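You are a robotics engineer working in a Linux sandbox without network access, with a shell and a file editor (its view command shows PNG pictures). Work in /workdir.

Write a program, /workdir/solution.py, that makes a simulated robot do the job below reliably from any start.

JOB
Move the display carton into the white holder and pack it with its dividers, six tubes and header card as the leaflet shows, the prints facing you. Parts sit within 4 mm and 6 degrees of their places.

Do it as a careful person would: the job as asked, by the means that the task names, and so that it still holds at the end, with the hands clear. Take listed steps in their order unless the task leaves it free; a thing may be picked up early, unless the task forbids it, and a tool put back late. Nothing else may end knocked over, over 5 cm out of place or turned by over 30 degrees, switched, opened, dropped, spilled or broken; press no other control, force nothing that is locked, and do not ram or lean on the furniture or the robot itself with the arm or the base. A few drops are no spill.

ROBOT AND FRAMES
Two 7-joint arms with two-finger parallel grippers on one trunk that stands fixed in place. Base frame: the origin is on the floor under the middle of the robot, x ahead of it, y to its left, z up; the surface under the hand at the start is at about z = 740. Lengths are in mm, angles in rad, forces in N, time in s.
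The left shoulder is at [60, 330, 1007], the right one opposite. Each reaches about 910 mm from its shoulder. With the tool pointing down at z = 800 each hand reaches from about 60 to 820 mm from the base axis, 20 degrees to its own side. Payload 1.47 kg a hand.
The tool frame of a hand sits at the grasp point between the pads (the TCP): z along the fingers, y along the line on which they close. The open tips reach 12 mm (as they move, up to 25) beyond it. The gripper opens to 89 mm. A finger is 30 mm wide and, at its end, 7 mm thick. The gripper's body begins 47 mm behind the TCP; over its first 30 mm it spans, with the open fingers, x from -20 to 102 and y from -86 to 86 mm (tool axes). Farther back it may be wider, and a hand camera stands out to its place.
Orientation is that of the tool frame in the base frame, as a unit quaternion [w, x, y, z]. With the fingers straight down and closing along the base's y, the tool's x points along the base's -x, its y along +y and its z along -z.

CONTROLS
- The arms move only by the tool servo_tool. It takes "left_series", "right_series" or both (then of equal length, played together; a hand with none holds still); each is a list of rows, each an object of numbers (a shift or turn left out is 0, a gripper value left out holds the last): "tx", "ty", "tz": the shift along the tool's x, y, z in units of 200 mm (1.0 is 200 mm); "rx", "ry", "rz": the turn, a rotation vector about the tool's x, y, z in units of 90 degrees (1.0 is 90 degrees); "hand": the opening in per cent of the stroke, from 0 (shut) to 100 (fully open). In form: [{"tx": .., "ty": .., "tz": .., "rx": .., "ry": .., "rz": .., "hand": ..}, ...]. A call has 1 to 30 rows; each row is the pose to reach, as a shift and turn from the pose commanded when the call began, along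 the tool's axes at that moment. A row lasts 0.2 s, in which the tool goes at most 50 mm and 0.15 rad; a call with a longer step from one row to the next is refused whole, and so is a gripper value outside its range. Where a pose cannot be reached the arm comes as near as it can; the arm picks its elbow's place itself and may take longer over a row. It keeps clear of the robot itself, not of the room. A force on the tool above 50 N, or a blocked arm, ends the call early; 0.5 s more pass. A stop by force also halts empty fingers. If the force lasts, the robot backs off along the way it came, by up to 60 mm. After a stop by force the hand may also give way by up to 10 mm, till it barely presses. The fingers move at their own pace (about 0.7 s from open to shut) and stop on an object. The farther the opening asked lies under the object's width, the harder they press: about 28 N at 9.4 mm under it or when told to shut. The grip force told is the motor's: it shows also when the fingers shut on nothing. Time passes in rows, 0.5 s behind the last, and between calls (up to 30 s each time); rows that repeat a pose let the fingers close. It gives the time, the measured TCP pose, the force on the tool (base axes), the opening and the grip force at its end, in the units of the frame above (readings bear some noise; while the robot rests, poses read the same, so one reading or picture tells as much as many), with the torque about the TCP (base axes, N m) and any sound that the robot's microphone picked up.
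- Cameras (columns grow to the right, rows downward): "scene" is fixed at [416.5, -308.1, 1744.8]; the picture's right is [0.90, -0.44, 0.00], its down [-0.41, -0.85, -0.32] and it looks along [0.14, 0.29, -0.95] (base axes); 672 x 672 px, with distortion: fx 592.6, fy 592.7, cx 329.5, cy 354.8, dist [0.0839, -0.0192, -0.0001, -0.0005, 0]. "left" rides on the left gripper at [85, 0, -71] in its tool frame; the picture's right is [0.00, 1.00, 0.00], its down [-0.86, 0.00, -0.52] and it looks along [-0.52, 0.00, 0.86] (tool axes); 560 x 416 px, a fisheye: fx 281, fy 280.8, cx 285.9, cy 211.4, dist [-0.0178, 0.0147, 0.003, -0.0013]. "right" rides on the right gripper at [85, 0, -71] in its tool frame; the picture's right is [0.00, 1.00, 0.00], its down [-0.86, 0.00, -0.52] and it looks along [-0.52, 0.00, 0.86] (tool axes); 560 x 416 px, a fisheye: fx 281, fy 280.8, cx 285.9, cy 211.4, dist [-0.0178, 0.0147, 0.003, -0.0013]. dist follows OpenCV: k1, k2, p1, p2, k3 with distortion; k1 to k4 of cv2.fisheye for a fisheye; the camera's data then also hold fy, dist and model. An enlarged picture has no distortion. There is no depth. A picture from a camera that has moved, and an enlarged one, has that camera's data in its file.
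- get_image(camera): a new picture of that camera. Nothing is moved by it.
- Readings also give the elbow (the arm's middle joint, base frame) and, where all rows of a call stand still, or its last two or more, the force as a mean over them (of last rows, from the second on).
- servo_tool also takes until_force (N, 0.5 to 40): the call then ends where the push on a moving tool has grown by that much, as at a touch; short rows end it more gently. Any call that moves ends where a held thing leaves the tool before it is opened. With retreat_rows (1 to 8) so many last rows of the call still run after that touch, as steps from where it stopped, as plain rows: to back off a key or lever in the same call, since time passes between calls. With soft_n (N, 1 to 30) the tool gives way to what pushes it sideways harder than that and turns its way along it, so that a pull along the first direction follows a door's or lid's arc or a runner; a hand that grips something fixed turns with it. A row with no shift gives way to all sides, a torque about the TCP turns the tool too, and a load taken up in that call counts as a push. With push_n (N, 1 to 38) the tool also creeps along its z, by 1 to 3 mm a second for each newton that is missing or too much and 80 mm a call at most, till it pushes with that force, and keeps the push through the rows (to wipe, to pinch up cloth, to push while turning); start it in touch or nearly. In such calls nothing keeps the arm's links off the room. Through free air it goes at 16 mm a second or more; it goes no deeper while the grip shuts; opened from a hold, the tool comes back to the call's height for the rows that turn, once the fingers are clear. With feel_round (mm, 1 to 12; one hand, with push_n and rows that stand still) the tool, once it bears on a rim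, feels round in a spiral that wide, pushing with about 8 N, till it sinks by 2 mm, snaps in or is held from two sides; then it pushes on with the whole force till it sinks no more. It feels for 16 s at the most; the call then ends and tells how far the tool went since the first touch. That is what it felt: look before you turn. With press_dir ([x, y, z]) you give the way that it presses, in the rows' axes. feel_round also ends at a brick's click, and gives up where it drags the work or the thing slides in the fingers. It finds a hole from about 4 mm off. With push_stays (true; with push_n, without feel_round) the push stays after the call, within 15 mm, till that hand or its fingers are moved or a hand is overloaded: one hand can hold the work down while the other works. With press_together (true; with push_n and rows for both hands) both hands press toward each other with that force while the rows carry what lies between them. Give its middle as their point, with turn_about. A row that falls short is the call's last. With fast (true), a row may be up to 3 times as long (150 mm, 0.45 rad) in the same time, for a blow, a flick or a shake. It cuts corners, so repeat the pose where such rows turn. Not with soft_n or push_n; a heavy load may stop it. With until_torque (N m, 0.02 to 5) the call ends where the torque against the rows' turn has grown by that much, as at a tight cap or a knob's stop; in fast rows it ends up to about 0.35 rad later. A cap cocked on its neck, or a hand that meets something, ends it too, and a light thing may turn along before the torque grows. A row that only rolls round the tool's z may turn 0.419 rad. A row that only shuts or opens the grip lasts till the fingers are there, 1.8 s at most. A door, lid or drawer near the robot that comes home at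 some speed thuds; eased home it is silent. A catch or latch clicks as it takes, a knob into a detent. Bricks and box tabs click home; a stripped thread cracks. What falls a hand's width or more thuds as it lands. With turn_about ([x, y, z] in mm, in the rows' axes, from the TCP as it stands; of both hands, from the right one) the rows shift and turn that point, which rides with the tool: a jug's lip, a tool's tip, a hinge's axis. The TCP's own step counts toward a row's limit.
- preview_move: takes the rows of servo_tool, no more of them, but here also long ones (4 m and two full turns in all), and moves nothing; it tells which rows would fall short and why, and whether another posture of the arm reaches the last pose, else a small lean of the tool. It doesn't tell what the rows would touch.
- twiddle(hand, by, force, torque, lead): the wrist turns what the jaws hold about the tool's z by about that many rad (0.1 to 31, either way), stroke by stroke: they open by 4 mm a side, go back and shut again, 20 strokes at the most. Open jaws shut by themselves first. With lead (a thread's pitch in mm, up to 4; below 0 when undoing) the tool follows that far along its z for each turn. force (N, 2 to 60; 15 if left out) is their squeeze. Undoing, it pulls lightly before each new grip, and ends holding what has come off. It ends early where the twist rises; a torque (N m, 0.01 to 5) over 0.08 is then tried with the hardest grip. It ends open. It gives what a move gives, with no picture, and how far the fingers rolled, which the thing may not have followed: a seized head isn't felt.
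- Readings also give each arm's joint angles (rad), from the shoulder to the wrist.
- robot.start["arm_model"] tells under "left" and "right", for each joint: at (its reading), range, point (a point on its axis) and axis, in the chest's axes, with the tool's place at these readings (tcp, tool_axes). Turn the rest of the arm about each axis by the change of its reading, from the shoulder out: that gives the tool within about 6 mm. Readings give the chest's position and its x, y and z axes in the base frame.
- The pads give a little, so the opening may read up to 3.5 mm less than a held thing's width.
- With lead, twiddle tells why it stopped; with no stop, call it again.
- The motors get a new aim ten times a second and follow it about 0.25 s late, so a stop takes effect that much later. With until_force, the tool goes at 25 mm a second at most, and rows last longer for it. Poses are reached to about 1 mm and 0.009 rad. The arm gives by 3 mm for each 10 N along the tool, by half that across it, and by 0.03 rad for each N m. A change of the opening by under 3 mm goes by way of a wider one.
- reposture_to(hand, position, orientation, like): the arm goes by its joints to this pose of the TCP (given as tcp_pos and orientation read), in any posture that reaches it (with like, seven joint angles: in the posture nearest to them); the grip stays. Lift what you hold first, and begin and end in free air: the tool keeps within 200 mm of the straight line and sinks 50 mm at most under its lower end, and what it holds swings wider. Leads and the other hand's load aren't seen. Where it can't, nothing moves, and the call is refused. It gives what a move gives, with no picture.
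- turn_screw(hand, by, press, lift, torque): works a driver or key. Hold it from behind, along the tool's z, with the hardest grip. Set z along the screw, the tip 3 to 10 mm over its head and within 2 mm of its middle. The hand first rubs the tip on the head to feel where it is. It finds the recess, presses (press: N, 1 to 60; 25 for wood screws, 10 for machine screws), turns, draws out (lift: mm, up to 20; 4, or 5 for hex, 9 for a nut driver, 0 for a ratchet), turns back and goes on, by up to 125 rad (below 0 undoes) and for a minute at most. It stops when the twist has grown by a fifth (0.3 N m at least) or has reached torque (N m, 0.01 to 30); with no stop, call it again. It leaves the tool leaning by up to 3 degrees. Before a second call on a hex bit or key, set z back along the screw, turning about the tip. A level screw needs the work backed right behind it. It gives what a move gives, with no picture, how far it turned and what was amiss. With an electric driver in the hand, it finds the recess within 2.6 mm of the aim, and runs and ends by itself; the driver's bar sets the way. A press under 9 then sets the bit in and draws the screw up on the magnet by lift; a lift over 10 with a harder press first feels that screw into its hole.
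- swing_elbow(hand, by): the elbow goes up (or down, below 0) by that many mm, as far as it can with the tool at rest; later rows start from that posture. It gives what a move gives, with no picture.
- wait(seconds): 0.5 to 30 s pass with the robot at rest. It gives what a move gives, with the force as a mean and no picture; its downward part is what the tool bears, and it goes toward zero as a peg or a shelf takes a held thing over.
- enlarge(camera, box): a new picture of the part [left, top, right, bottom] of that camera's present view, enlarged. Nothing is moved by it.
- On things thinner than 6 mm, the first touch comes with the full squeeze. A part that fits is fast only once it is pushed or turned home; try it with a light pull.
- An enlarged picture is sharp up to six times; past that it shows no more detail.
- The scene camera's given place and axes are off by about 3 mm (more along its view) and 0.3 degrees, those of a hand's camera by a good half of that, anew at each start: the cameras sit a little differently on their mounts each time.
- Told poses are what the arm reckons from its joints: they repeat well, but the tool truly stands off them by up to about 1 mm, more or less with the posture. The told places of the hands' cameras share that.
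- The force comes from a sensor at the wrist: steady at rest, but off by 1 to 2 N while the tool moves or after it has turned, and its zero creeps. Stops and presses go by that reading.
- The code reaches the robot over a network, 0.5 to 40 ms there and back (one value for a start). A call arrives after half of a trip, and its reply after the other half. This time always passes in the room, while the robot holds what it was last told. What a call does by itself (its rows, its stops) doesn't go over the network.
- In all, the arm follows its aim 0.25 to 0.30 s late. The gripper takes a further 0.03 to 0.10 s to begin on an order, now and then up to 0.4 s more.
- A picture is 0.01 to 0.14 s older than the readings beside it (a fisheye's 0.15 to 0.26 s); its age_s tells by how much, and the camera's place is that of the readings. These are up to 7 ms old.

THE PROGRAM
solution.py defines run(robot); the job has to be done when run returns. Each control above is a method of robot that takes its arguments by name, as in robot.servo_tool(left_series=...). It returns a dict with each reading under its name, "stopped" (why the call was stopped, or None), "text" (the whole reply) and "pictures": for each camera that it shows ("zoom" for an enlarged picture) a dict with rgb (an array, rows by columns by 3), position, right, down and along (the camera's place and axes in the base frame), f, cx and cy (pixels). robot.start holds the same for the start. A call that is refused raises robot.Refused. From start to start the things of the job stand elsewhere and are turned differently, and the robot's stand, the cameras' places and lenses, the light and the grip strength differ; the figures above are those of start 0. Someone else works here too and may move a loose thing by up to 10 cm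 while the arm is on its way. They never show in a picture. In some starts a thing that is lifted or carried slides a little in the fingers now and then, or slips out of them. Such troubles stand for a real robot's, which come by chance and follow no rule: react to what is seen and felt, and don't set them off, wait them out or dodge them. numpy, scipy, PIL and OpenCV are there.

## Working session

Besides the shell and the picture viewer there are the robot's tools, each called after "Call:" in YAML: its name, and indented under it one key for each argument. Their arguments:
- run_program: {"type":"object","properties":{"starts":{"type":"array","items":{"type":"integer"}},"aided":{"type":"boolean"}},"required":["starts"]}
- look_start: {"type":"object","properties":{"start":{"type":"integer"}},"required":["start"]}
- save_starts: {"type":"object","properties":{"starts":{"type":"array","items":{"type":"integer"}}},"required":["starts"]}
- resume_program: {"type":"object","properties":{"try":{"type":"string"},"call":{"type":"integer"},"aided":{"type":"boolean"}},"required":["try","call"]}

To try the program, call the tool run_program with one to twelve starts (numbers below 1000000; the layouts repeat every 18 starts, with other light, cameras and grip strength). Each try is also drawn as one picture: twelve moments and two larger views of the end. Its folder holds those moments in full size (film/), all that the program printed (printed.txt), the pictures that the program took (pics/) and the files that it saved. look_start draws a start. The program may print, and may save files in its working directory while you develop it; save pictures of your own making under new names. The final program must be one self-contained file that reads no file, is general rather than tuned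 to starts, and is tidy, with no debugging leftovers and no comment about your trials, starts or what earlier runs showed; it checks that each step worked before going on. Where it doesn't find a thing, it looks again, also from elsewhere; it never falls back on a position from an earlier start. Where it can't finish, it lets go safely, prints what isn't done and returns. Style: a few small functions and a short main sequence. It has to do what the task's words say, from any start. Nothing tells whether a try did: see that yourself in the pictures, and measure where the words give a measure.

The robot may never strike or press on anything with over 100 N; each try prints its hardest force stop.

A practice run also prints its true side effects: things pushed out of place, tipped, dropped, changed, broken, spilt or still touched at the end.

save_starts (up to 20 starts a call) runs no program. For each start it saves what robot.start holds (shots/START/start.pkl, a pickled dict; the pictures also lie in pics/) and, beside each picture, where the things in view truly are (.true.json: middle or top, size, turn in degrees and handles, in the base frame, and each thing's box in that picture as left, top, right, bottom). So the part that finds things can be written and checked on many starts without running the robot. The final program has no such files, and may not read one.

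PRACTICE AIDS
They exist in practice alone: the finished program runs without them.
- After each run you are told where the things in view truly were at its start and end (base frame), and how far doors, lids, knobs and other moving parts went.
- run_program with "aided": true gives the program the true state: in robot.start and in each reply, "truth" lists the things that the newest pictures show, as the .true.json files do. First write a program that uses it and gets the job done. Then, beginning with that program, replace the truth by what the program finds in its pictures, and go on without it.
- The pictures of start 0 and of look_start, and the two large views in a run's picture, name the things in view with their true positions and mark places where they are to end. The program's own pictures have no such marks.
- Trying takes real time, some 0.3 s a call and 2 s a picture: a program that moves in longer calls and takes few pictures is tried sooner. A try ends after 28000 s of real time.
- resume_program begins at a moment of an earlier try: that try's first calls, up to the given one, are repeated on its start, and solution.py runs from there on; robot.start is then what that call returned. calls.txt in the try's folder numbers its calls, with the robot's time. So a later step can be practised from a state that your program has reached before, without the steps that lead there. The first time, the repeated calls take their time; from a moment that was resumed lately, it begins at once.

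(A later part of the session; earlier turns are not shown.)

Call:
run_program:
  starts: [6]
  aided: true

```text
start 6: the program ran to its end; ended at 3 s after 14 calls; force stops 0; side effects: none; picture: runs/002_start6/film.png
truly, at the start (base frame, mm): display carton middle [444.0, 308.0, 773.0], turned 152.0 degrees; long divider middle [700.0, 270.0, 770.0], turned -90.0 degrees; short divider middle [648.0, 316.0, 770.0], turned -90.0 degrees; short divider middle [648.0, 224.0, 770.0], turned -90.0 degrees; display tube middle [443.0, 9.0, 799.0], turned -140.0 degrees; display tube middle [485.0, -293.0, 799.0], turned -111.0 degrees; display tube middle [539.0, 33.0, 805.0], turned -178.0 degrees; display tube middle [755.0, -246.0, 799.0], turned -126.0 degrees; display tube middle [744.0, -63.0, 749.0], turned -94.0 degrees; display tube middle [459.0, -71.0, 799.0], turned 59.0 degrees; header card middle [753.0, 270.0, 831.0], turned -90.0 degrees
truly, at the end (base frame, mm): display carton middle [444.0, 308.0, 773.0], turned 152.0 degrees; long divider middle [700.0, 270.0, 770.0], turned -90.0 degrees; short divider middle [648.0, 316.0, 770.0], turned -90.0 degrees; short divider middle [648.0, 224.0, 770.0], turned -90.0 degrees; display tube middle [443.0, 9.0, 799.0], turned -140.0 degrees; display tube middle [485.0, -293.0, 799.0], turned -111.0 degrees; display tube middle [539.0, 33.0, 805.0], turned -178.0 degrees; display tube middle [755.0, -246.0, 799.0], turned -126.0 degrees; display tube middle [744.0, -63.0, 749.0], turned -94.0 degrees; display tube middle [459.0, -71.0, 799.0], turned 59.0 degrees; header card middle [753.0, 270.0, 831.0], turned -90.0 degrees
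time_s: 2.6
left_tcp_pos: [309.4, 577.8, 1000.3]
left_orientation: [0.0, -0.001, 1.0, -0.002]
left_wrist_force: [-0.5, 0.0, -0.2]
left_ft_torque: [0.0, -0.09, 0.01]
left_finger_gap: 88.8
left_grip_force: 0.1
left_joint angles: [0.82, -1.269, -0.965, 2.253, -0.937, 1.806, -3.037]
left_elbow: [-93.0, 556.9, 1122.2]
right_tcp_pos: [334.5, -346.1, 1012.5]
right_orientation: [0.001, -0.001, 1.0, 0.002]
right_wrist_force: [0.0, 0.1, -0.1]
right_ft_torque: [-0.03, 0.01, 0.01]
right_finger_gap: 88.8
right_grip_force: 0.1
right_joint angles: [0.407, -0.771, -0.349, 2.51, -0.243, 1.374, -2.943]
right_elbow: [-87.9, -413.1, 1252.0]
left joints allow a turn about the tool's z of: [0.349, -6.283]
right joints allow a turn about the tool's z of: [6.283, -1.396]
chest position: [-0.0, 0.0, 1006.9]
chest axes: [[1.0, 0.0, 0.0], [0.0, 1.0, 0.0], [0.0, 0.0, 1.0]]
dict_keys(['stopped', 'text', 'time_s', 'left_tcp_pos', 'left_orientation', 'left_wrist_force', 'left_ft_torque', 'left_finger_gap', 'left_grip_force', 'left_joint angles', 'left_elbow', 'right_tcp_pos', 'right_orientation', 'right_wrist_force', 'right_ft_torque', 'right_finger_gap', 'right_grip_force', 'right_joint angles', 'right_elbow', "left joints allow a turn about the tool's z of", "right joints allow a turn about the tool's z of", 'chest position', 'chest axes', 'truth', 'pictures']) dict_keys([])
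taken
2.60 times; it has an f, cx and cy of its own
{'position': array([ 150.2,   31.8, 2096.1]), 'right': array([ 0.0439, -0.999 ,  0.    ]), 'down': array([-0.9588, -0.0421, -0.2808]), 'along': array([ 0.2805,  0.0123, -0.9598]), 'f': 2406.0, 'cx': 24.6, 'cy': 910.6, 'age_s': 0.099, 'rgb': (672, 672, 3)}
4.81 times; it has an f, cx and cy of its own
{'position': array([ 150.2,   31.8, 2096.1]), 'right': array([ 0.0439, -0.999 ,  0.    ]), 'down': array([-0.9588, -0.0421, -0.2808]), 'along': array([ 0.2805,  0.0123, -0.9598]), 'f': 4446.2, 'cx': 539.7, 'cy': 842.8, 'age_s': 0.052, 'rgb': (672, 672, 3)}
4.80 times; it has an f, cx and cy of its own
{'position': array([ 150.2,   31.8, 2096.1]), 'right': array([ 0.0439, -0.999 ,  0.    ]), 'down': array([-0.9588, -0.0421, -0.2808]), 'along': array([ 0.2805,  0.0123, -0.9598]), 'f': 4443.5, 'cx': -198.3, 'cy': 450.1, 'age_s': 0.082, 'rgb': (672, 672, 3)}
```

```bash
cd /workdir; ls runs/002_start6 runs/002_start6/pics; cat runs/002_start6/calls.txt
```

```text
runs/002_start6:
calls.txt
film
film.png
out.pkl
pics
printed.txt
solution.py

runs/002_start6/pics:
000_left.json
000_left.png
000_right.json
000_right.png
000_scene.json
000_scene.png
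002_scene.json
002_scene.png
003_zoom.json
003_zoom.png
004_zoom.json
004_zoom.png
005_zoom.json
005_zoom.png
006_zoom.json
006_zoom.png
007_zoom.json
007_zoom.png
008_zoom.json
008_zoom.png
009_zoom.json
009_zoom.png
010_zoom.json
010_zoom.png
011_zoom.json
011_zoom.png
012_zoom.json
012_zoom.png
013_zoom.json
013_zoom.png
014_zoom.json
014_zoom.png
1 2.6 s servo_tool
2 2.6 s get_image
3 2.6 s enlarge
4 2.7 s enlarge
5 2.7 s enlarge
6 2.7 s enlarge
7 2.8 s enlarge
8 2.8 s enlarge
9 2.8 s enlarge
10 2.8 s enlarge
11 2.9 s enlarge
12 2.9 s enlarge
13 2.9 s enlarge
14 3.0 s enlarge
```

View /workdir/runs/002_start6/film.png

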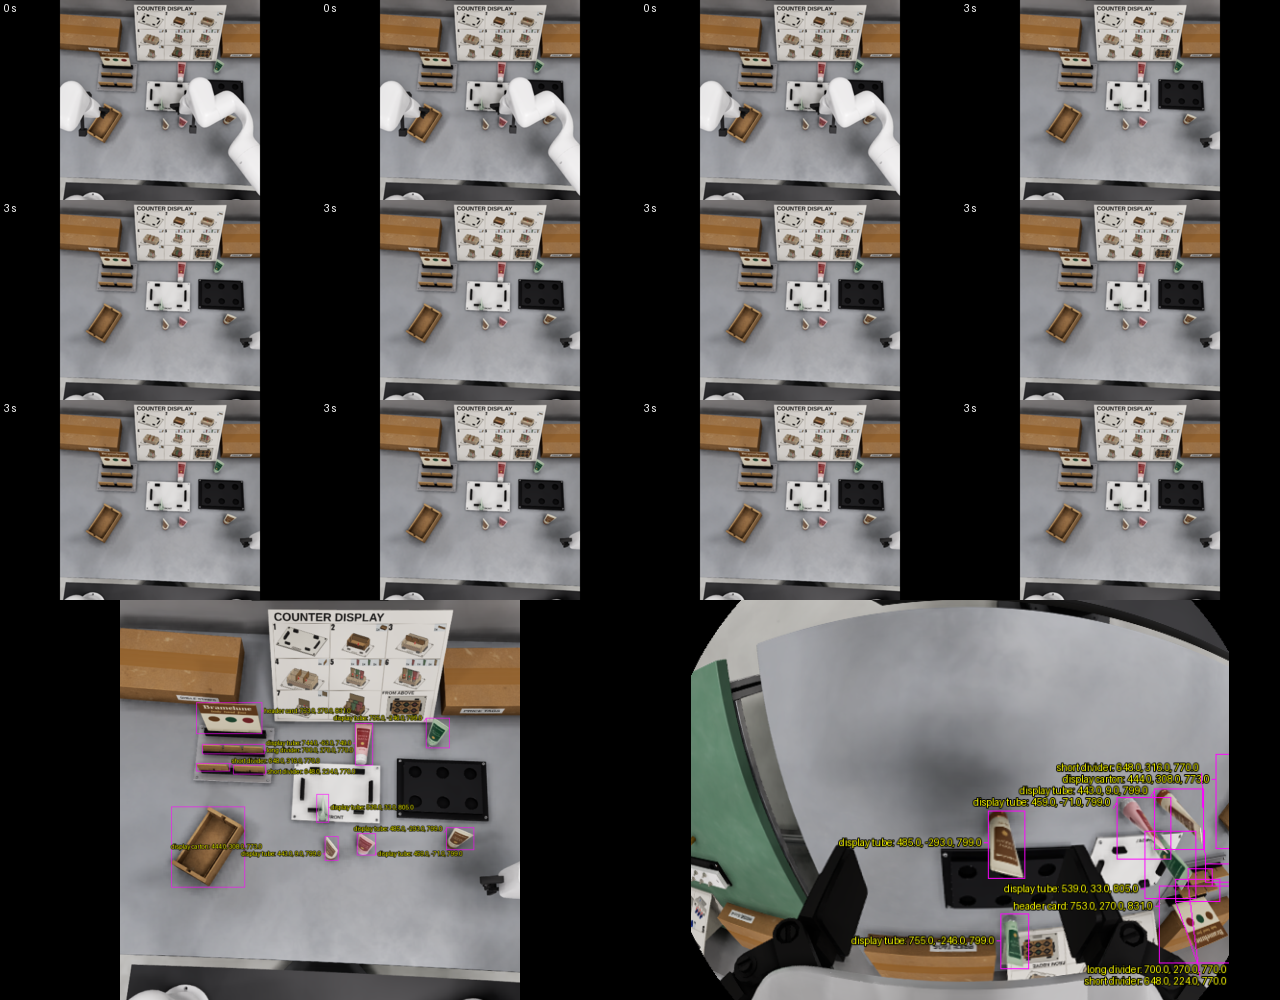

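```bash
cd /workdir; python3 -c "
import cv2,numpy as np
ims=[cv2.imread(f'runs/002_start6/pics/{i:03d}_zoom.png') for i in range(6,15)]
print([i.shape for i in ims])
h=min(i.shape[0] for i in ims)
ims=[i[:h] for i in ims]
cv2.imwrite('pics/leaf.png',np.vstack([np.hstack(ims[k:k+3]) for k in (0,3,6)]))
ims=[cv2.imread(f'runs/002_start6/pics/{i:03d}_zoom.png') for i in range(4,6)]
cv2.imwrite('pics/rh.png',np.hstack(ims))
"
```

```text
[(672, 672, 3), (672, 672, 3), (672, 672, 3), (672, 672, 3), (672, 672, 3), (672, 672, 3), (672, 672, 3), (672, 672, 3), (672, 672, 3)]
```

View /workdir/pics/leaf.png

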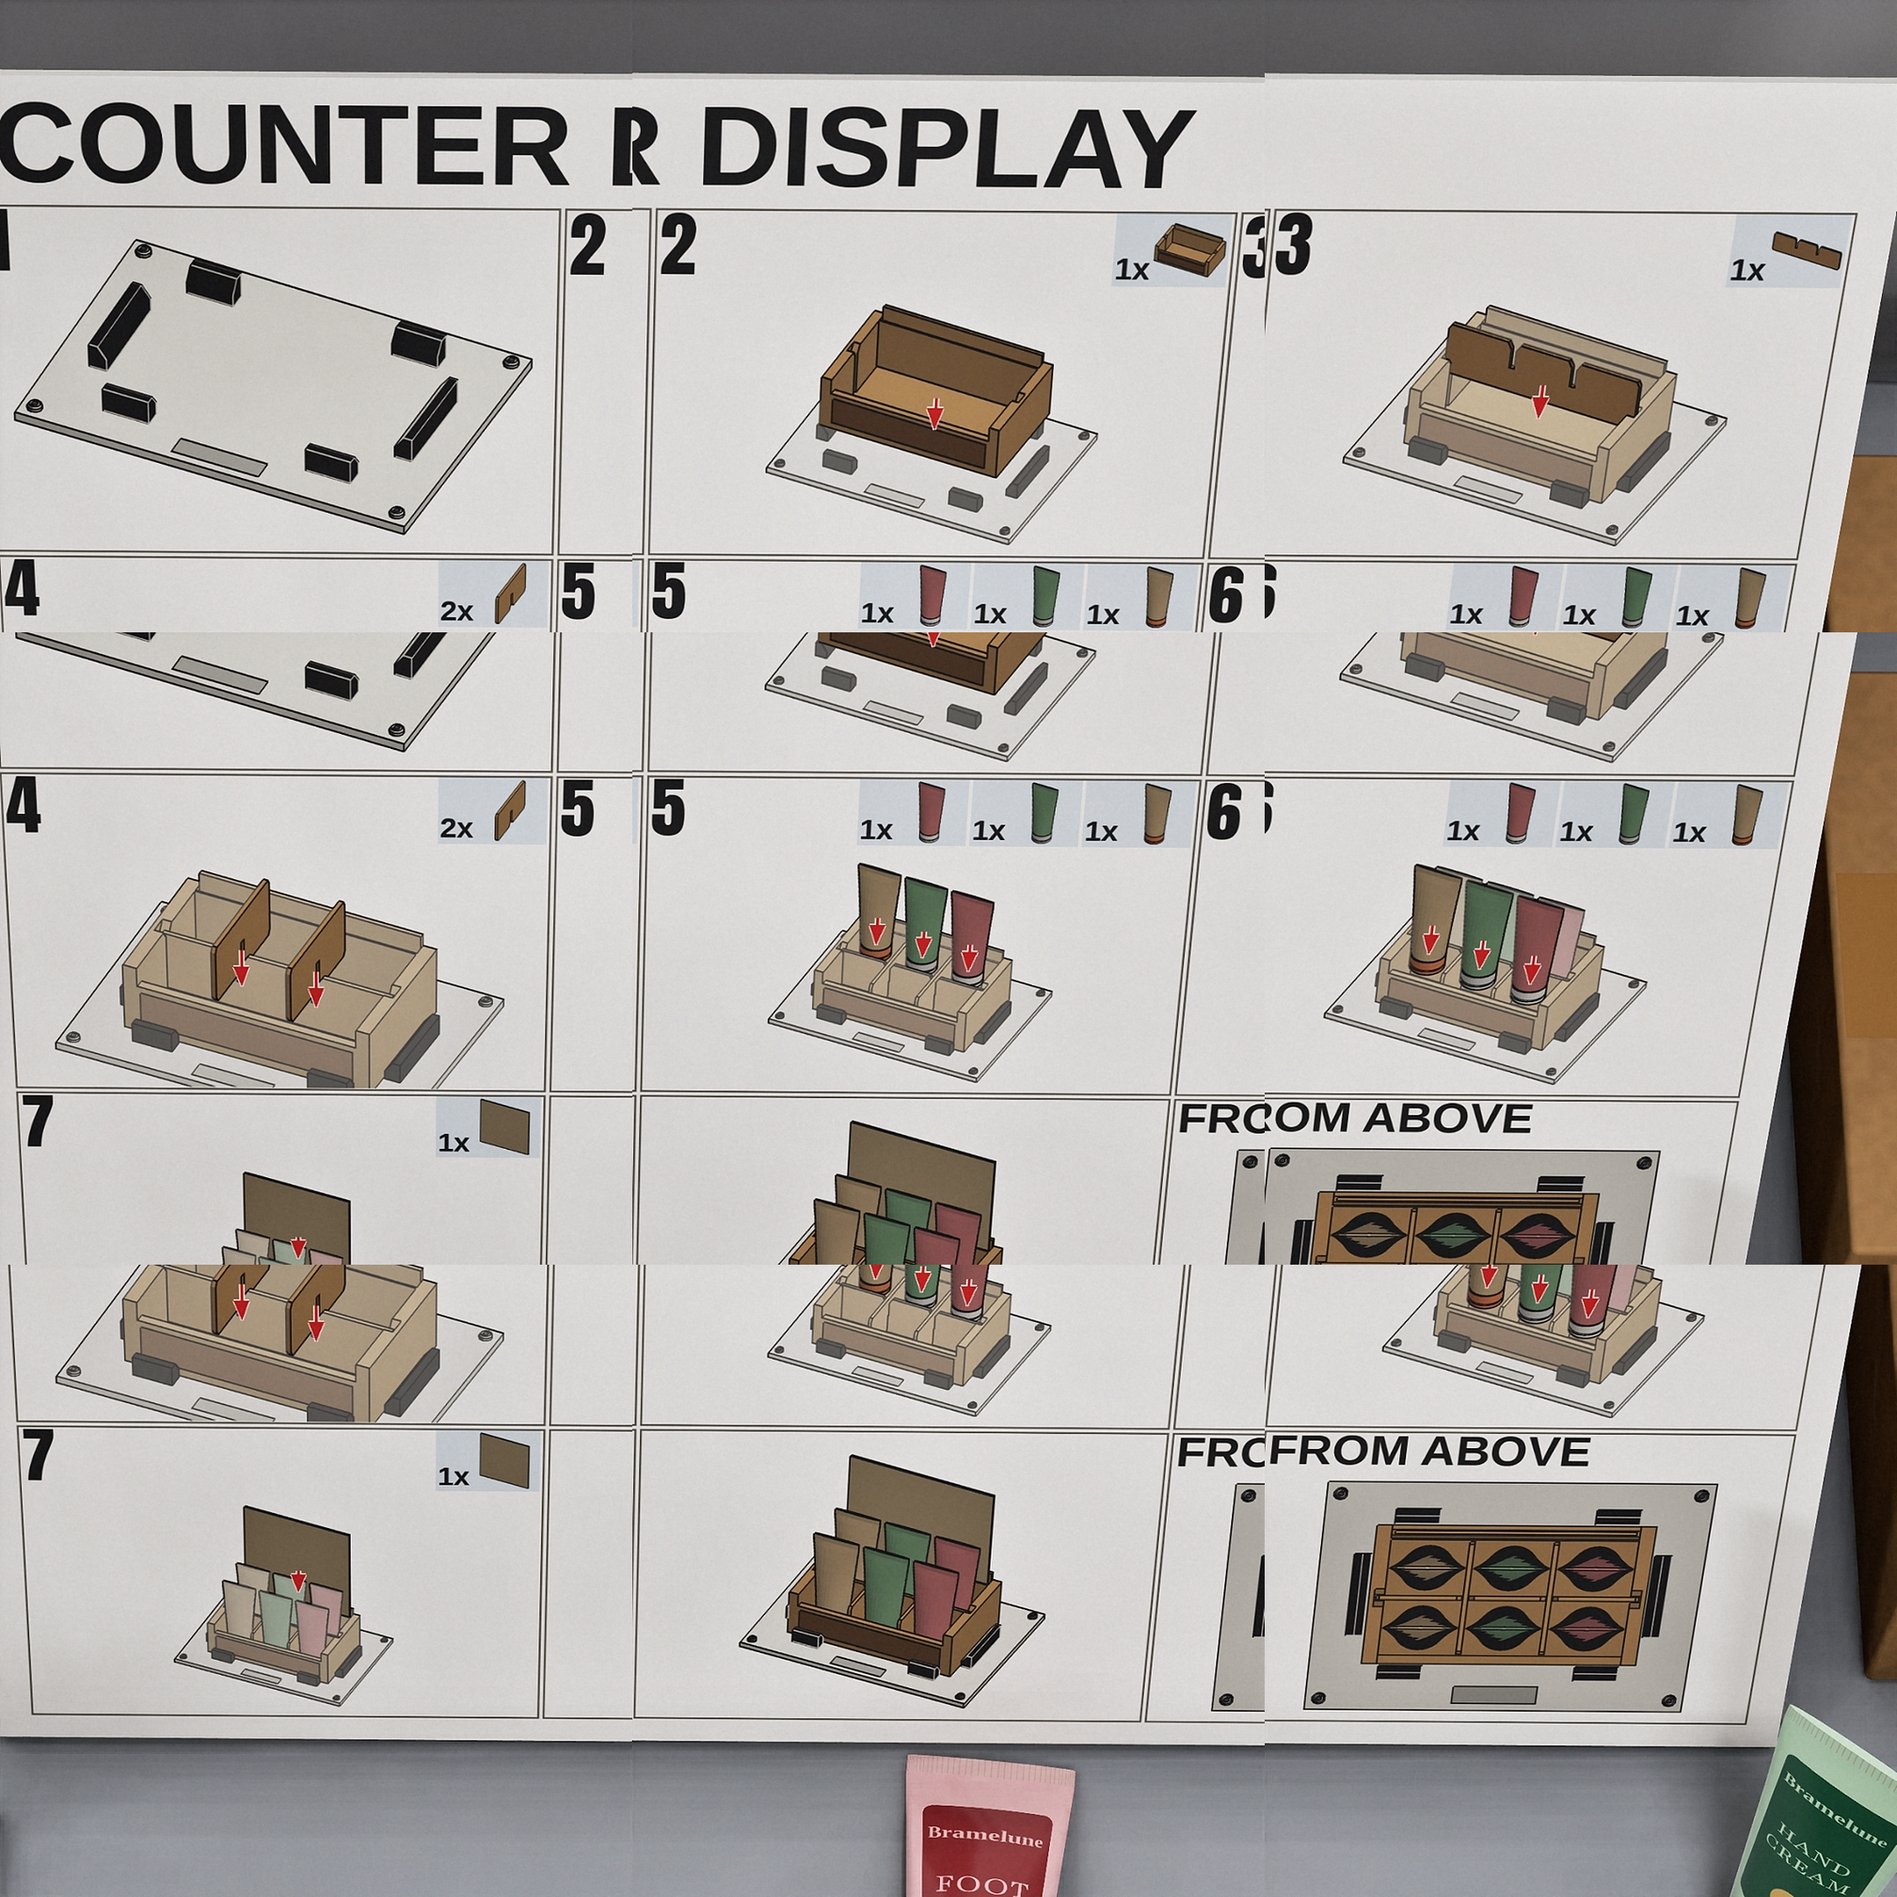

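View /workdir/pics/rh.png

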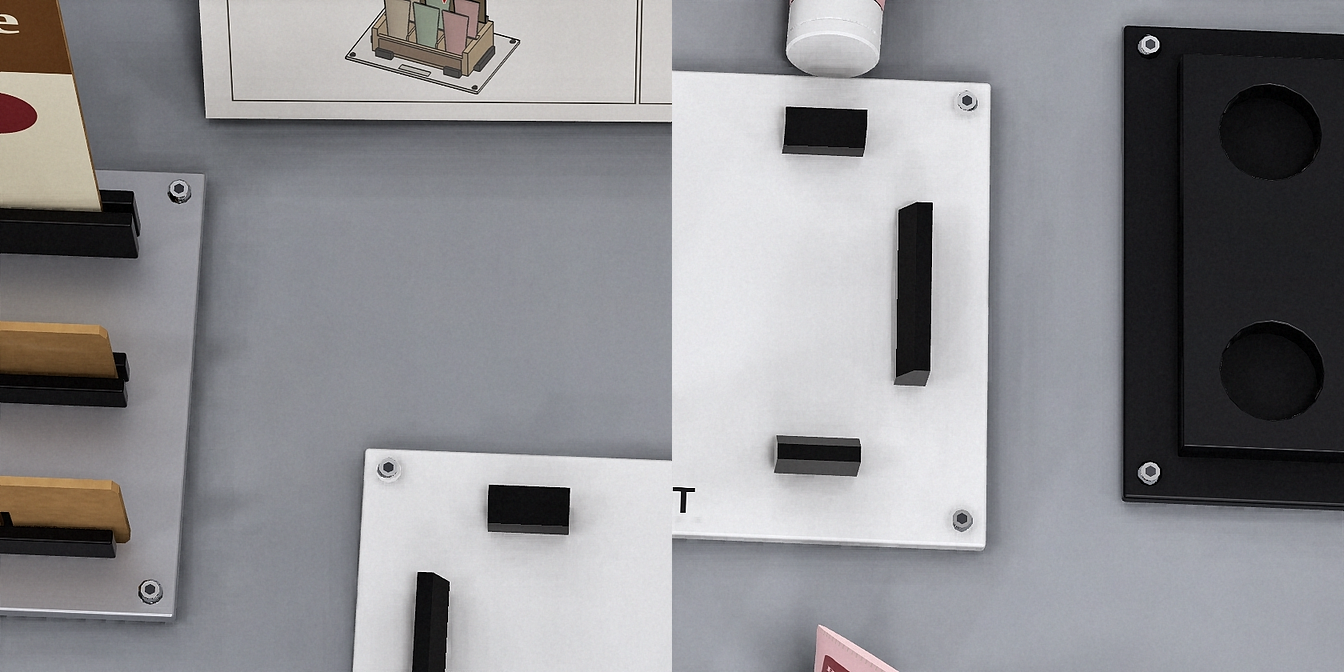

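```bash
mkdir -p /workdir/dev && cd /workdir/dev; cat > base0.py <<'EOF'
import numpy as np, pickle, cv2
from scipy.spatial.transform import Rotation as Rot
def pose(p, R=np.eye(3)):
    T=np.eye(4); T[:3,:3]=R; T[:3,3]=p; return T
def rot(v): return Rot.from_rotvec(v).as_matrix()
def Rz(d): return rot([0,0,np.radians(d)])
def Rx(d): return rot([np.radians(d),0,0])
def Ry(d): return rot([0,np.radians(d),0])
def down(yaw): return Rz(yaw)@Rx(180)
def project(p, X):
    d=np.asarray(X,float)-p['position']
    x,y,z=d@p['right'],d@p['down'],d@p['along']
    if p.get('model')=='fisheye':
        r=np.hypot(x,y)+1e-12; t=np.arctan2(r,z); k=p['dist']
        s=t*(1+k[0]*t**2+k[1]*t**4+k[2]*t**6+k[3]*t**8)/r
        a,b=x*s,y*s
    else:
        a,b=x/z,y/z
        if 'dist' in p:
            k=p['dist']; r2=a*a+b*b; s=1+k[0]*r2+k[1]*r2**2+k[4]*r2**3
            a,b=a*s+2*k[2]*a*b+k[3]*(r2+2*a*a),b*s+k[2]*(r2+2*b*b)+2*k[3]*a*b
    return np.stack([p['cx']+p['f']*a,p['cy']+p.get('fy',p['f'])*b],-1)
class Bot:
    def __init__(s,robot): s.r=robot; s.last=robot.start; s.log=[]
    def T(s,h):
        q=s.last[h+'_orientation']; return pose(s.last[h+'_tcp_pos'],Rot.from_quat([q[1],q[2],q[3],q[0]]).as_matrix())
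    def move(s,h,T,grip=None,step=40,**kw):
        D=np.linalg.inv(s.T(h))@T
        v=Rot.from_matrix(D[:3,:3]).as_rotvec(); t=D[:3,3]
        n=int(max(1,np.ceil(max(np.linalg.norm(t)/step,np.linalg.norm(v)/0.14))))
        rows=[]
        for k in range(1,min(n,30)+1):
            a=t*k/n/200; b=v*k/n/(np.pi/2)
            row=dict(zip(['tx','ty','tz','rx','ry','rz'],map(float,[*a,*b])))
            if grip is not None: row['hand']=grip
            rows.append(row)
        s.last=s.r.servo_tool(**{h+'_series':rows},**kw)
        if n>30 and not s.last['stopped']: return s.move(h,T,grip,step,**kw)
        E=np.linalg.inv(s.T(h))@T
        print('move',h,np.round(T[:3,3],1),'err',np.round(E[:3,3],1),round(np.degrees(Rot.from_matrix(E[:3,:3]).magnitude()),2),s.last['stopped'],s.last[h+'_joint angles'],s.last[h+'_wrist_force'],s.last[h+'_finger_gap'])
    def grip(s,h,g):
        s.last=s.r.servo_tool(**{h+'_series':[{'hand':g}]*2}); print('grip',s.last[h+'_finger_gap'],s.last[h+'_grip_force'],s.last[h+'_wrist_force'])
    def pic(s,cam,name=''):
        r=s.r.get_image(camera=cam); p=r['pictures'][cam]; s.keep(p,cam,name,r); return p
    def zoom(s,cam,box,name=''):
        r=s.r.enlarge(camera=cam,box=[int(b) for b in box]); p=r['pictures']['zoom']; s.keep(p,cam,name,r); return p
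    def keep(s,p,cam,name,r):
        s.log.append(dict(p,cam=cam,name=name,truth=r.get('truth'),TL=s.T('left'),TR=s.T('right'),gap=(s.last['left_finger_gap'],s.last['right_finger_gap'])))
    def save(s): pickle.dump(s.log,open('log.pkl','wb'))
def view(target,dist,yaw,lean=0):
    """tool pose with the camera looking at target; lean 31.2 = camera straight down"""
    R=down(yaw)@Ry(lean)
    along=R@np.array([-0.5184,0,0.8551])
    c=np.array(target)-dist*along
    return pose(c-R@np.array([85,0,-71]),R)
EOF
cat > ex1.py <<'EOF'
def run(robot):
    b=Bot(robot)
    try:
        b.move('left',pose([350,420,1050],down(180)))
        b.move('left',pose([350,420,1050],down(90)))
        # holder
        for yaw,lean,d in [(180,0,260),(130,0,260),(90,0,260),(90,31,260),(30,0,260),(-30,0,260),(-90,0,260),(-90,31,260)]:
            b.move('right',view([600,-20,746],d+40,yaw,lean))
            b.pic('right','holder')
            b.zoom('right',[136,61,436,361],'holder')
        b.move('right',pose([420,-300,1000],down(-90)))
        b.move('right',pose([420,-300,1000],down(0)))
        b.move('right',pose([420,-300,1000],down(90)))
        b.pic('scene')
        for yaw,lean,d in [(119,31,220),(119,0,220),(119,-15,220),(74,0,220),(29,0,220),(29,31,220),(-16,0,220),(-61,0,220),(-61,-15,220),(-106,0,220),(-151,0,220)]:
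            b.move('left',view([365,105,790],d,yaw,lean))
            b.zoom('left',[146,71,426,351],'carton')
    finally:
        b.save()
EOF
cat base0.py ex1.py > ../solution.py
```

```text
(no output)
```

Call:
run_program:
  starts: [9]
  aided: true

```text
start 9: the program ran to its end; ended at 47 s after 52 calls; force stops 0; side effects: none; picture: runs/003_start9/film.png
truly, at the start (base frame, mm): display carton middle [365.0, 105.0, 773.0], turned 29.0 degrees; long divider middle [700.0, 270.0, 770.0], turned -90.0 degrees; short divider middle [648.0, 316.0, 770.0], turned -90.0 degrees; short divider middle [648.0, 224.0, 770.0], turned -90.0 degrees; display tube middle [760.0, -37.0, 799.0], turned 178.0 degrees; display tube middle [424.0, -175.0, 799.0], turned 19.0 degrees; display tube middle [745.0, -116.0, 799.0], turned 167.0 degrees; display tube middle [475.0, -334.0, 799.0], turned 77.0 degrees; display tube middle [724.0, -381.0, 799.0], turned 32.0 degrees; display tube middle [443.0, -88.0, 799.0], turned 70.0 degrees; header card middle [753.0, 270.0, 831.0], turned -90.0 degrees
truly, at the end (base frame, mm): display carton middle [365.0, 105.0, 773.0], turned 29.0 degrees; long divider middle [700.0, 270.0, 770.0], turned -90.0 degrees; short divider middle [648.0, 316.0, 770.0], turned -90.0 degrees; short divider middle [648.0, 224.0, 770.0], turned -90.0 degrees; display tube middle [760.0, -37.0, 799.0], turned 178.0 degrees; display tube middle [424.0, -175.0, 799.0], turned 19.0 degrees; display tube middle [745.0, -116.0, 799.0], turned 167.0 degrees; display tube middle [475.0, -334.0, 799.0], turned 77.0 degrees; display tube middle [724.0, -381.0, 799.0], turned 32.0 degrees; display tube middle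 [443.0, -88.0, 799.0], turned 70.0 degrees; header card middle [753.0, 270.0, 831.0], turned -90.0 degrees
4, -1.824] [-1.0, 0.1, 0.1] 88.8
move right [661.1  15.3 931.5] err [-0.2  0.3 -0. ] 0.31 None [0.845, 1.115, -1.03, 0.682, 0.88, 1.616, -0.248] [-0.5, 0.2, -0.2] 88.8
move right [661.1 -55.3 931.5] err [-0.1  0.3  0.1] 0.38 None [0.984, 1.04, -1.196, 1.044, 0.937, 1.555, 0.567] [-0.4, -0.1, 0.4] 88.8
move right [600.  -90.5 931.5] err [0.2 0.6 0.5] 0.23 None [1.311, 1.016, -1.454, 1.491, 1.004, 1.515, 1.442] [-0.6, 0.5, 0.0] 88.8
move right [600.   15.1 941.4] err [-13.    0.1  -8.5] 4.01 None [0.885, 1.271, -1.323, 0.365, 0.791, 1.976, 1.958] [-0.4, -0.5, 0.5] 88.8
move right [ 420. -300. 1000.] err [-0.1 -0.5 -0.7] 0.46 None [1.876, 0.904, -2.157, 2.274, 0.719, 1.506, 0.991] [-0.1, 0.7, 0.6] 88.8
move right [ 420. -300. 1000.] err [0.1 0.2 0.2] 0.11 None [2.204, 0.62, -2.311, 2.302, 0.457, 1.318, -0.333] [-0.8, -0.1, 0.5] 88.8
move right [ 420. -300. 1000.] err [ 1.  -0.7  0.1] 0.23 None [2.529, 0.475, -2.55, 2.318, 0.269, 1.239, -1.733] [-0.5, 0.2, 0.6] 88.8
move left [382.2  74.  905.4] err [ 1.1 -1.4 -0. ] 0.4 None [2.937, -1.583, -1.201, 1.695, -1.206, 2.416, -2.512] [1.1, -1.0, 2.5] 88.8
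move left [350.9 130.4 907.1] err [-0.9  0.1  0.3] 0.5 None [2.347, -1.749, -1.059, 2.409, -1.306, 2.042, -2.58] [0.9, -0.8, 1.2] 88.8
move left [336.7 156.1 895.6] err [0.3 0.1 0.5] 0.45 None [1.969, -1.888, -1.107, 2.7, -1.393, 1.813, -2.719] [0.8, -0.8, 1.2] 88.8
move left [373.  132.9 907.1] err [-10.7  15.8  -2.5] 20.91 None [2.337, -2.019, -0.979, 2.485, -1.435, 2.168, -3.063] [1.3, -1.0, 2.1] 88.8
move left [390.4 119.1 907.1] err [-25.6  33.4  -0.8] 65.27 None [2.337, -2.018, -0.979, 2.487, -1.433, 2.168, -3.056] [1.1, -1.0, 2.0] 88.8
move left [334.   87.8 905.4] err [-50.5 -22.8   2.1] 72.09 None [2.37, -2.019, -0.969, 2.482, -1.438, 2.194, -3.058] [1.4, -1.0, 1.6] 88.8
move left [392.9  97.  907.1] err [-43.4  37.7   2.2] 108.37 None [2.372, -2.018, -0.969, 2.482, -1.436, 2.192, -3.063] [1.4, -1.3, 1.7] 88.8
move left [379.1  79.6 907.1] err [-60.1  23.2   4.3] 153.31 None [2.374, -2.014, -0.965, 2.48, -1.433, 2.192, -3.063] [1.2, -1.4, 1.5] 88.8
move left [393.3  53.9 895.6] err [-83.8  37.7  17.7] 153.13 None [2.391, -2.019, -0.96, 2.475, -1.435, 2.208, -3.061] [1.5, -1.3, 1.5] 88.8
move left [357.   77.1 907.1] err [-0.  -0.1  0.2] 0.57 None [2.37, -1.372, -1.213, 2.307, -1.175, 1.689, -0.246] [-1.0, 1.2, -1.9] 88.8
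move left [339.6  90.9 907.1] err [ 0.4  0.1 -0.2] 0.57 None [2.365, -1.497, -1.154, 2.377, -1.218, 1.799, -0.99] [-0.1, 0.8, -0.7] 88.8
```

```bash
cd /workdir/dev; cat > sheet.py <<'EOF'
import sys,pickle,cv2,numpy as np
def sheet(ims,cols,out,size=None,labels=None):
    h=max(i.shape[0] for i in ims); w=max(i.shape[1] for i in ims)
    if size: s=size/w; h=int(h*s); w=size
    else: s=1
    rows=(len(ims)+cols-1)//cols
    S=np.zeros((rows*h,cols*w,3),np.uint8)
    for k,im in enumerate(ims):
        if s!=1: im=cv2.resize(im,None,fx=s,fy=s,interpolation=cv2.INTER_AREA)
        im=np.ascontiguousarray(im[:h,:w])
        if labels: cv2.putText(im,str(labels[k]),(4,18),0,0.6,(255,255,0),2)
        S[(k//cols)*h:(k//cols)*h+im.shape[0],(k%cols)*w:(k%cols)*w+im.shape[1]]=im
    cv2.imwrite(out,S[...,::-1])
if __name__=='__main__':
    import glob
    L=pickle.load(open(glob.glob(f'/workdir/runs/{sys.argv[1]}*/log.pkl')[0],'rb'))
    idx=eval(sys.argv[2]); cols=int(sys.argv[3]); size=int(sys.argv[4]) if len(sys.argv)>4 else None
    sheet([L[i]['rgb'] for i in idx],cols,'/workdir/pics/s.png',size,[f"{i} {L[i]['name']}" for i in idx])
EOF
head -8 ../runs/003_start9/printed.txt; python3 sheet.py 003 "[0,1,5,7,17,18,19,26,27]" 3 560; python3 -c "
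import pickle
L=pickle.load(open('../runs/003_start9/log.pkl','rb'))
for i in (0,1): print({k:v for k,v in L[i].items() if k not in('rgb','truth')},L[i]['rgb'].shape)"
```

```text
move left [ 350.  420. 1050.] err [-0.2  0.7 -0.2] 0.34 None [0.909, -0.991, -0.747, 2.295, -0.607, 1.663, -2.766] [-0.4, 0.0, -0.1] 88.8
move left [ 350.  420. 1050.] err [ 0.2 -0.2 -0.6] 21.76 None [2.145, -1.874, -0.365, 2.112, -1.025, 2.735, -3.063] [1.1, -1.0, 1.5] 88.8
move right [529.5 -20.  931.5] err [ 0.2 -0.2  0.3] 0.11 None [1.342, 0.504, -0.927, 1.689, 0.435, 1.168, -2.843] [-0.4, 0.1, 0.1] 88.8
move right [554.7  34.  931.5] err [-0.  -0.1 -0.4] 0.24 None [1.292, 0.744, -0.972, 1.398, 0.613, 1.319, -1.974] [-0.2, -0.6, 0.5] 88.8
move right [600.   50.5 931.5] err [ 0.2 -0.  -0.3] 0.44 None [1.119, 0.935, -0.988, 1.073, 0.749, 1.464, -1.281] [-0.8, 0.0, 0.2] 88.8
move right [600.  -55.1 941.4] err [-1.1  0.1  0.7] 0.39 None [1.086, 0.565, -0.983, 1.696, 1.08, 1.234, -1.824] [-1.0, 0.1, 0.1] 88.8
move right [661.1  15.3 931.5] err [-0.2  0.3 -0. ] 0.31 None [0.845, 1.115, -1.03, 0.682, 0.88, 1.616, -0.248] [-0.5, 0.2, -0.2] 88.8
move right [661.1 -55.3 931.5] err [-0.1  0.3  0.1] 0.38 None [0.984, 1.04, -1.196, 1.044, 0.937, 1.555, 0.567] [-0.4, -0.1, 0.4] 88.8
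{'position': array([ 444.2,  -20.7, 1002.4]), 'right': array([-0.0017,  1.    , -0.0014]), 'down': array([0.8569, 0.0022, 0.5155]), 'along': array([ 5.155e-01, -4.000e-04, -8.569e-01]), 'f': 281.0, 'cx': 285.9, 'cy': 211.4, 'fy': 280.8, 'dist': array([-0.0178,  0.0147,  0.003 , -0.0013]), 'model': 'fisheye', 'age_s': 0.219, 'cam': 'right', 'name': 'holder', 'TL': array([[-3.70745069e-01,  9.28724096e-01, -4.43262589e-03,
         3.49900000e+02],
       [ 9.28732093e-01,  3.70751067e-01,  5.87817776e-04,
         4.20400000e+02],
       [ 2.18932131e-03, -3.89879137e-03, -9.99990003e-01,
         1.04960000e+03],
       [ 0.00000000e+00,  0.00000000e+00,  0.00000000e+00,
         1.00000000e+00]]), 'TR': array([[-9.999980e-01, -1.999998e-03,  0.000000e+00,  5.297000e+02],
       [-1.999998e-03,  9.999980e-01,  0.000000e+00, -1.980000e+01],
       [-0.000000e+00,  0.000000e+00, -1.000000e+00,  9.318000e+02],
       [ 0.000000e+00,  0.000000e+00,  0.000000e+00,  1.000000e+00]]), 'gap': (88.8, 88.8)} (416, 560, 3)
{'position': array([ 444.2,  -20.8, 1002.4]), 'right': array([-0.0016,  1.    , -0.0014]), 'down': array([0.8569, 0.0021, 0.5156]), 'along': array([ 5.156e-01, -4.000e-04, -8.568e-01]), 'f': 417.2, 'cx': 279.6, 'cy': 280.8, 'age_s': 0.196, 'cam': 'right', 'name': 'holder', 'TL': array([[-3.70745069e-01,  9.28724096e-01, -4.43262589e-03,
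         3.49900000e+02],
       [ 9.28732093e-01,  3.70751067e-01,  5.87817776e-04,
         4.20400000e+02],
       [ 2.18932131e-03, -3.89879137e-03, -9.99990003e-01,
         1.04960000e+03],
       [ 0.00000000e+00,  0.00000000e+00,  0.00000000e+00,
         1.00000000e+00]]), 'TR': array([[-9.999980e-01, -1.999998e-03,  0.000000e+00,  5.297000e+02],
       [-1.999998e-03,  9.999980e-01,  0.000000e+00, -1.980000e+01],
       [-0.000000e+00,  0.000000e+00, -1.000000e+00,  9.318000e+02],
       [ 0.000000e+00,  0.000000e+00,  0.000000e+00,  1.000000e+00]]), 'gap': (88.8, 88.8)} (560, 560, 3)
```

View /workdir/pics/s.png

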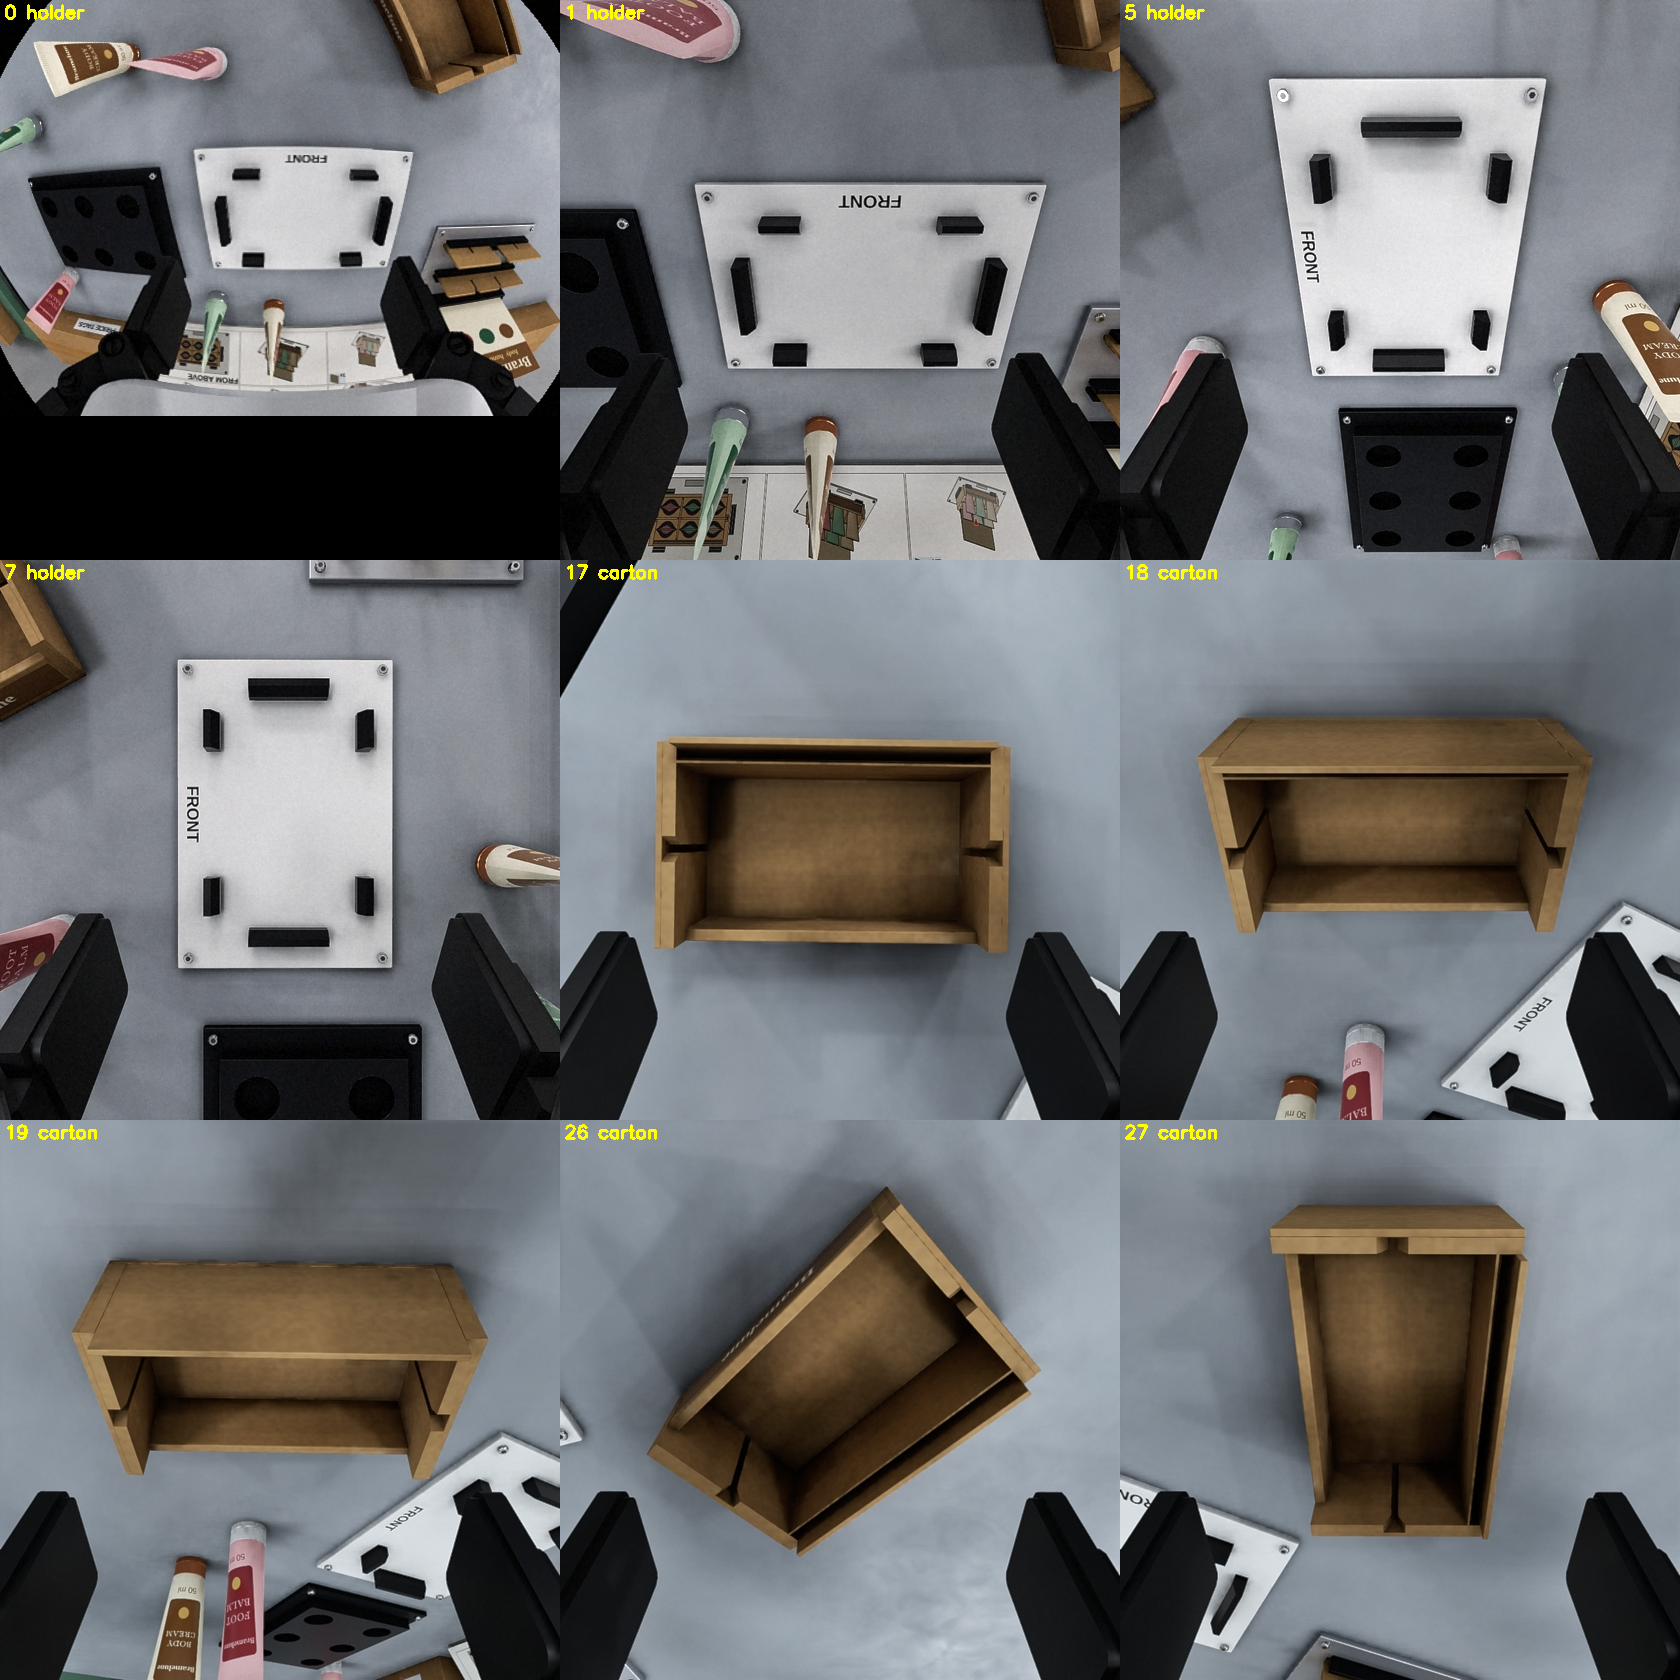

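```bash
cd /workdir/dev; cat > kin0.py <<'EOF'
from scipy.optimize import least_squares
class Chain:
    def __init__(s,start,h):
        m=start['arm_model'][h]; C=pose(start['chest position'],np.array(start['chest axes']).T)
        s.at=np.array(m['at']); s.lo,s.hi=np.array(m['range']).T
        s.p=np.array(m['point'])@C[:3,:3].T+C[:3,3]; s.a=np.array(m['axis'])@C[:3,:3].T
        s.a/=np.linalg.norm(s.a,axis=1)[:,None]
        s.T0=C@pose(m['tcp'],Rot.from_matrix(np.array(m['tool_axes']).T).as_matrix())
    def fk(s,q):
        T=np.eye(4); P=[];A=[]
        for p,a,d in zip(s.p,s.a,q-s.at):
            P.append(T[:3,:3]@p+T[:3,3]); A.append(T[:3,:3]@a)
            R=cv2.Rodrigues(a*d)[0]; T=T@pose(p-R@p,R)
        return T@s.T0,np.array(P),np.array(A)
EOF
python3 - <<'EOF'
exec(open('base0.py').read()); exec(open('kin0.py').read())
import re
st=pickle.load(open('../shots/9/start.pkl','rb'))
np.set_printoptions(precision=3,suppress=True,linewidth=150)
for h in ('left','right'):
    c=Chain(st,h); T,P,A=c.fk(np.zeros(7)); print(h);print(T);print(np.hstack([P,A]))
for l in open('../runs/003_start9/printed.txt'):
    m=re.match(r'move (\w+) \[(.*?)\] err \[(.*?)\] (\S+) None (\[.*?\])',l)
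    if m:
        c=Chain(st,m[1]); T,P,A=c.fk(np.array(eval(m[5]))); print(m[1],m[2],T[:3,3],P[3])
EOF
```

```text
left
[[  -1.       0.       0.     -41.044]
 [  -0.      -1.       0.     330.106]
 [   0.       0.       1.    1889.367]
 [   0.       0.       0.       1.   ]]
[[  59.968  330.124 1007.1      0.       0.      -1.   ]
 [  59.968  330.124 1007.1     -0.       1.       0.   ]
 [  59.983  330.079 1300.064   -0.       0.      -1.   ]
 [ 112.496  330.07  1300.084   -0.       1.      -0.   ]
 [  35.014  330.103 1642.609   -0.      -0.      -1.   ]
 [  35.014  330.103 1642.609   -0.       1.      -0.   ]
 [ -40.998  330.084 1739.567   -0.      -0.      -1.   ]]
right
[[  -1.       0.       0.     -40.661]
 [  -0.      -1.      -0.    -329.941]
 [   0.      -0.       1.    1889.358]
 [   0.       0.       0.       1.   ]]
[[  60.232 -329.876 1007.1      0.       0.       1.   ]
 [  60.232 -329.876 1007.1     -0.       1.       0.   ]
 [  60.23  -329.853 1300.133    0.      -0.       1.   ]
 [ 112.734 -329.826 1300.079   -0.       1.       0.   ]
 [  35.255 -329.938 1642.616    0.      -0.       1.   ]
 [  35.255 -329.938 1642.616   -0.       1.       0.   ]
 [ -40.695 -329.941 1739.558    0.      -0.       1.   ]]
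left  350.  420. 1050. [ 350.08   420.023 1049.919] [ -49.652  528.662 1199.875]
left  350.  420. 1050. [ 350.49   419.922 1049.757] [235.399 567.126 966.46 ]
right 529.5 -20.  931.5 [529.722 -18.998 932.551] [ 139.383 -174.678 1248.431]
right 554.7  34.  931.5 [554.691  35.033 931.669] [ 162.404 -130.067 1202.623]
right 600.   50.5 931.5 [599.729  51.192 931.885] [ 209.957 -121.416 1157.827]
right 600.  -55.1 941.4 [599.981 -54.114 942.641] [ 183.365 -189.621 1238.959]
right 661.1  15.3 931.5 [661.449  16.207 932.044] [ 276.302 -153.964 1111.793]
right 661.1 -55.3 931.5 [661.071 -54.177 931.866] [ 246.095 -138.324 1138.837]
right 600.  -90.5 931.5 [600.195 -89.69  931.35 ] [ 175.297  -99.416 1156.233]
right 600.   15.1 941.4 [599.543   0.551 939.46 ] [ 279.191 -142.419 1081.322]
right  420. -300. 1000. [ 419.34  -299.66   999.114] [  38.042 -114.295 1211.127]
right  420. -300. 1000. [ 419.956 -299.836 1000.303] [   7.72  -192.976 1266.129]
right  420. -300. 1000. [ 420.718 -300.978  999.812] [  -0.901 -251.206 1287.581]
left 382.2  74.  905.4 [383.479  74.607 905.384] [ 356.983  341.915 1022.544]
left 350.9 130.4 907.1 [351.001 131.418 907.868] [297.739 507.194 980.514]
left 336.7 156.1 895.6 [336.703 155.745 895.997] [213.903 575.348 938.072]
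left 373.  132.9 907.1 [356.789 142.56  902.866] [283.171 499.446 906.571]
left 390.4 119.1 907.1 [355.838 142.532 902.906] [283.24  499.519 906.848]
left 334.   87.8 905.4 [353.782 139.75  903.388] [288.564 492.333 906.962]
left 392.9  97.  907.1 [352.962 138.776 903.644] [288.96  491.945 907.239]
left 379.1  79.6 907.1 [353.248 138.835 905.174] [289.54  491.9   908.504]
left 393.3  53.9 895.6 [352.349 137.829 904.806] [291.859 487.809 907.312]
left 357.   77.1 907.1 [357.424  77.713 907.454] [ 297.435  492.726 1083.031]
left 339.6  90.9 907.1 [339.863  91.238 907.185] [ 300.819  499.684 1049.944]
```

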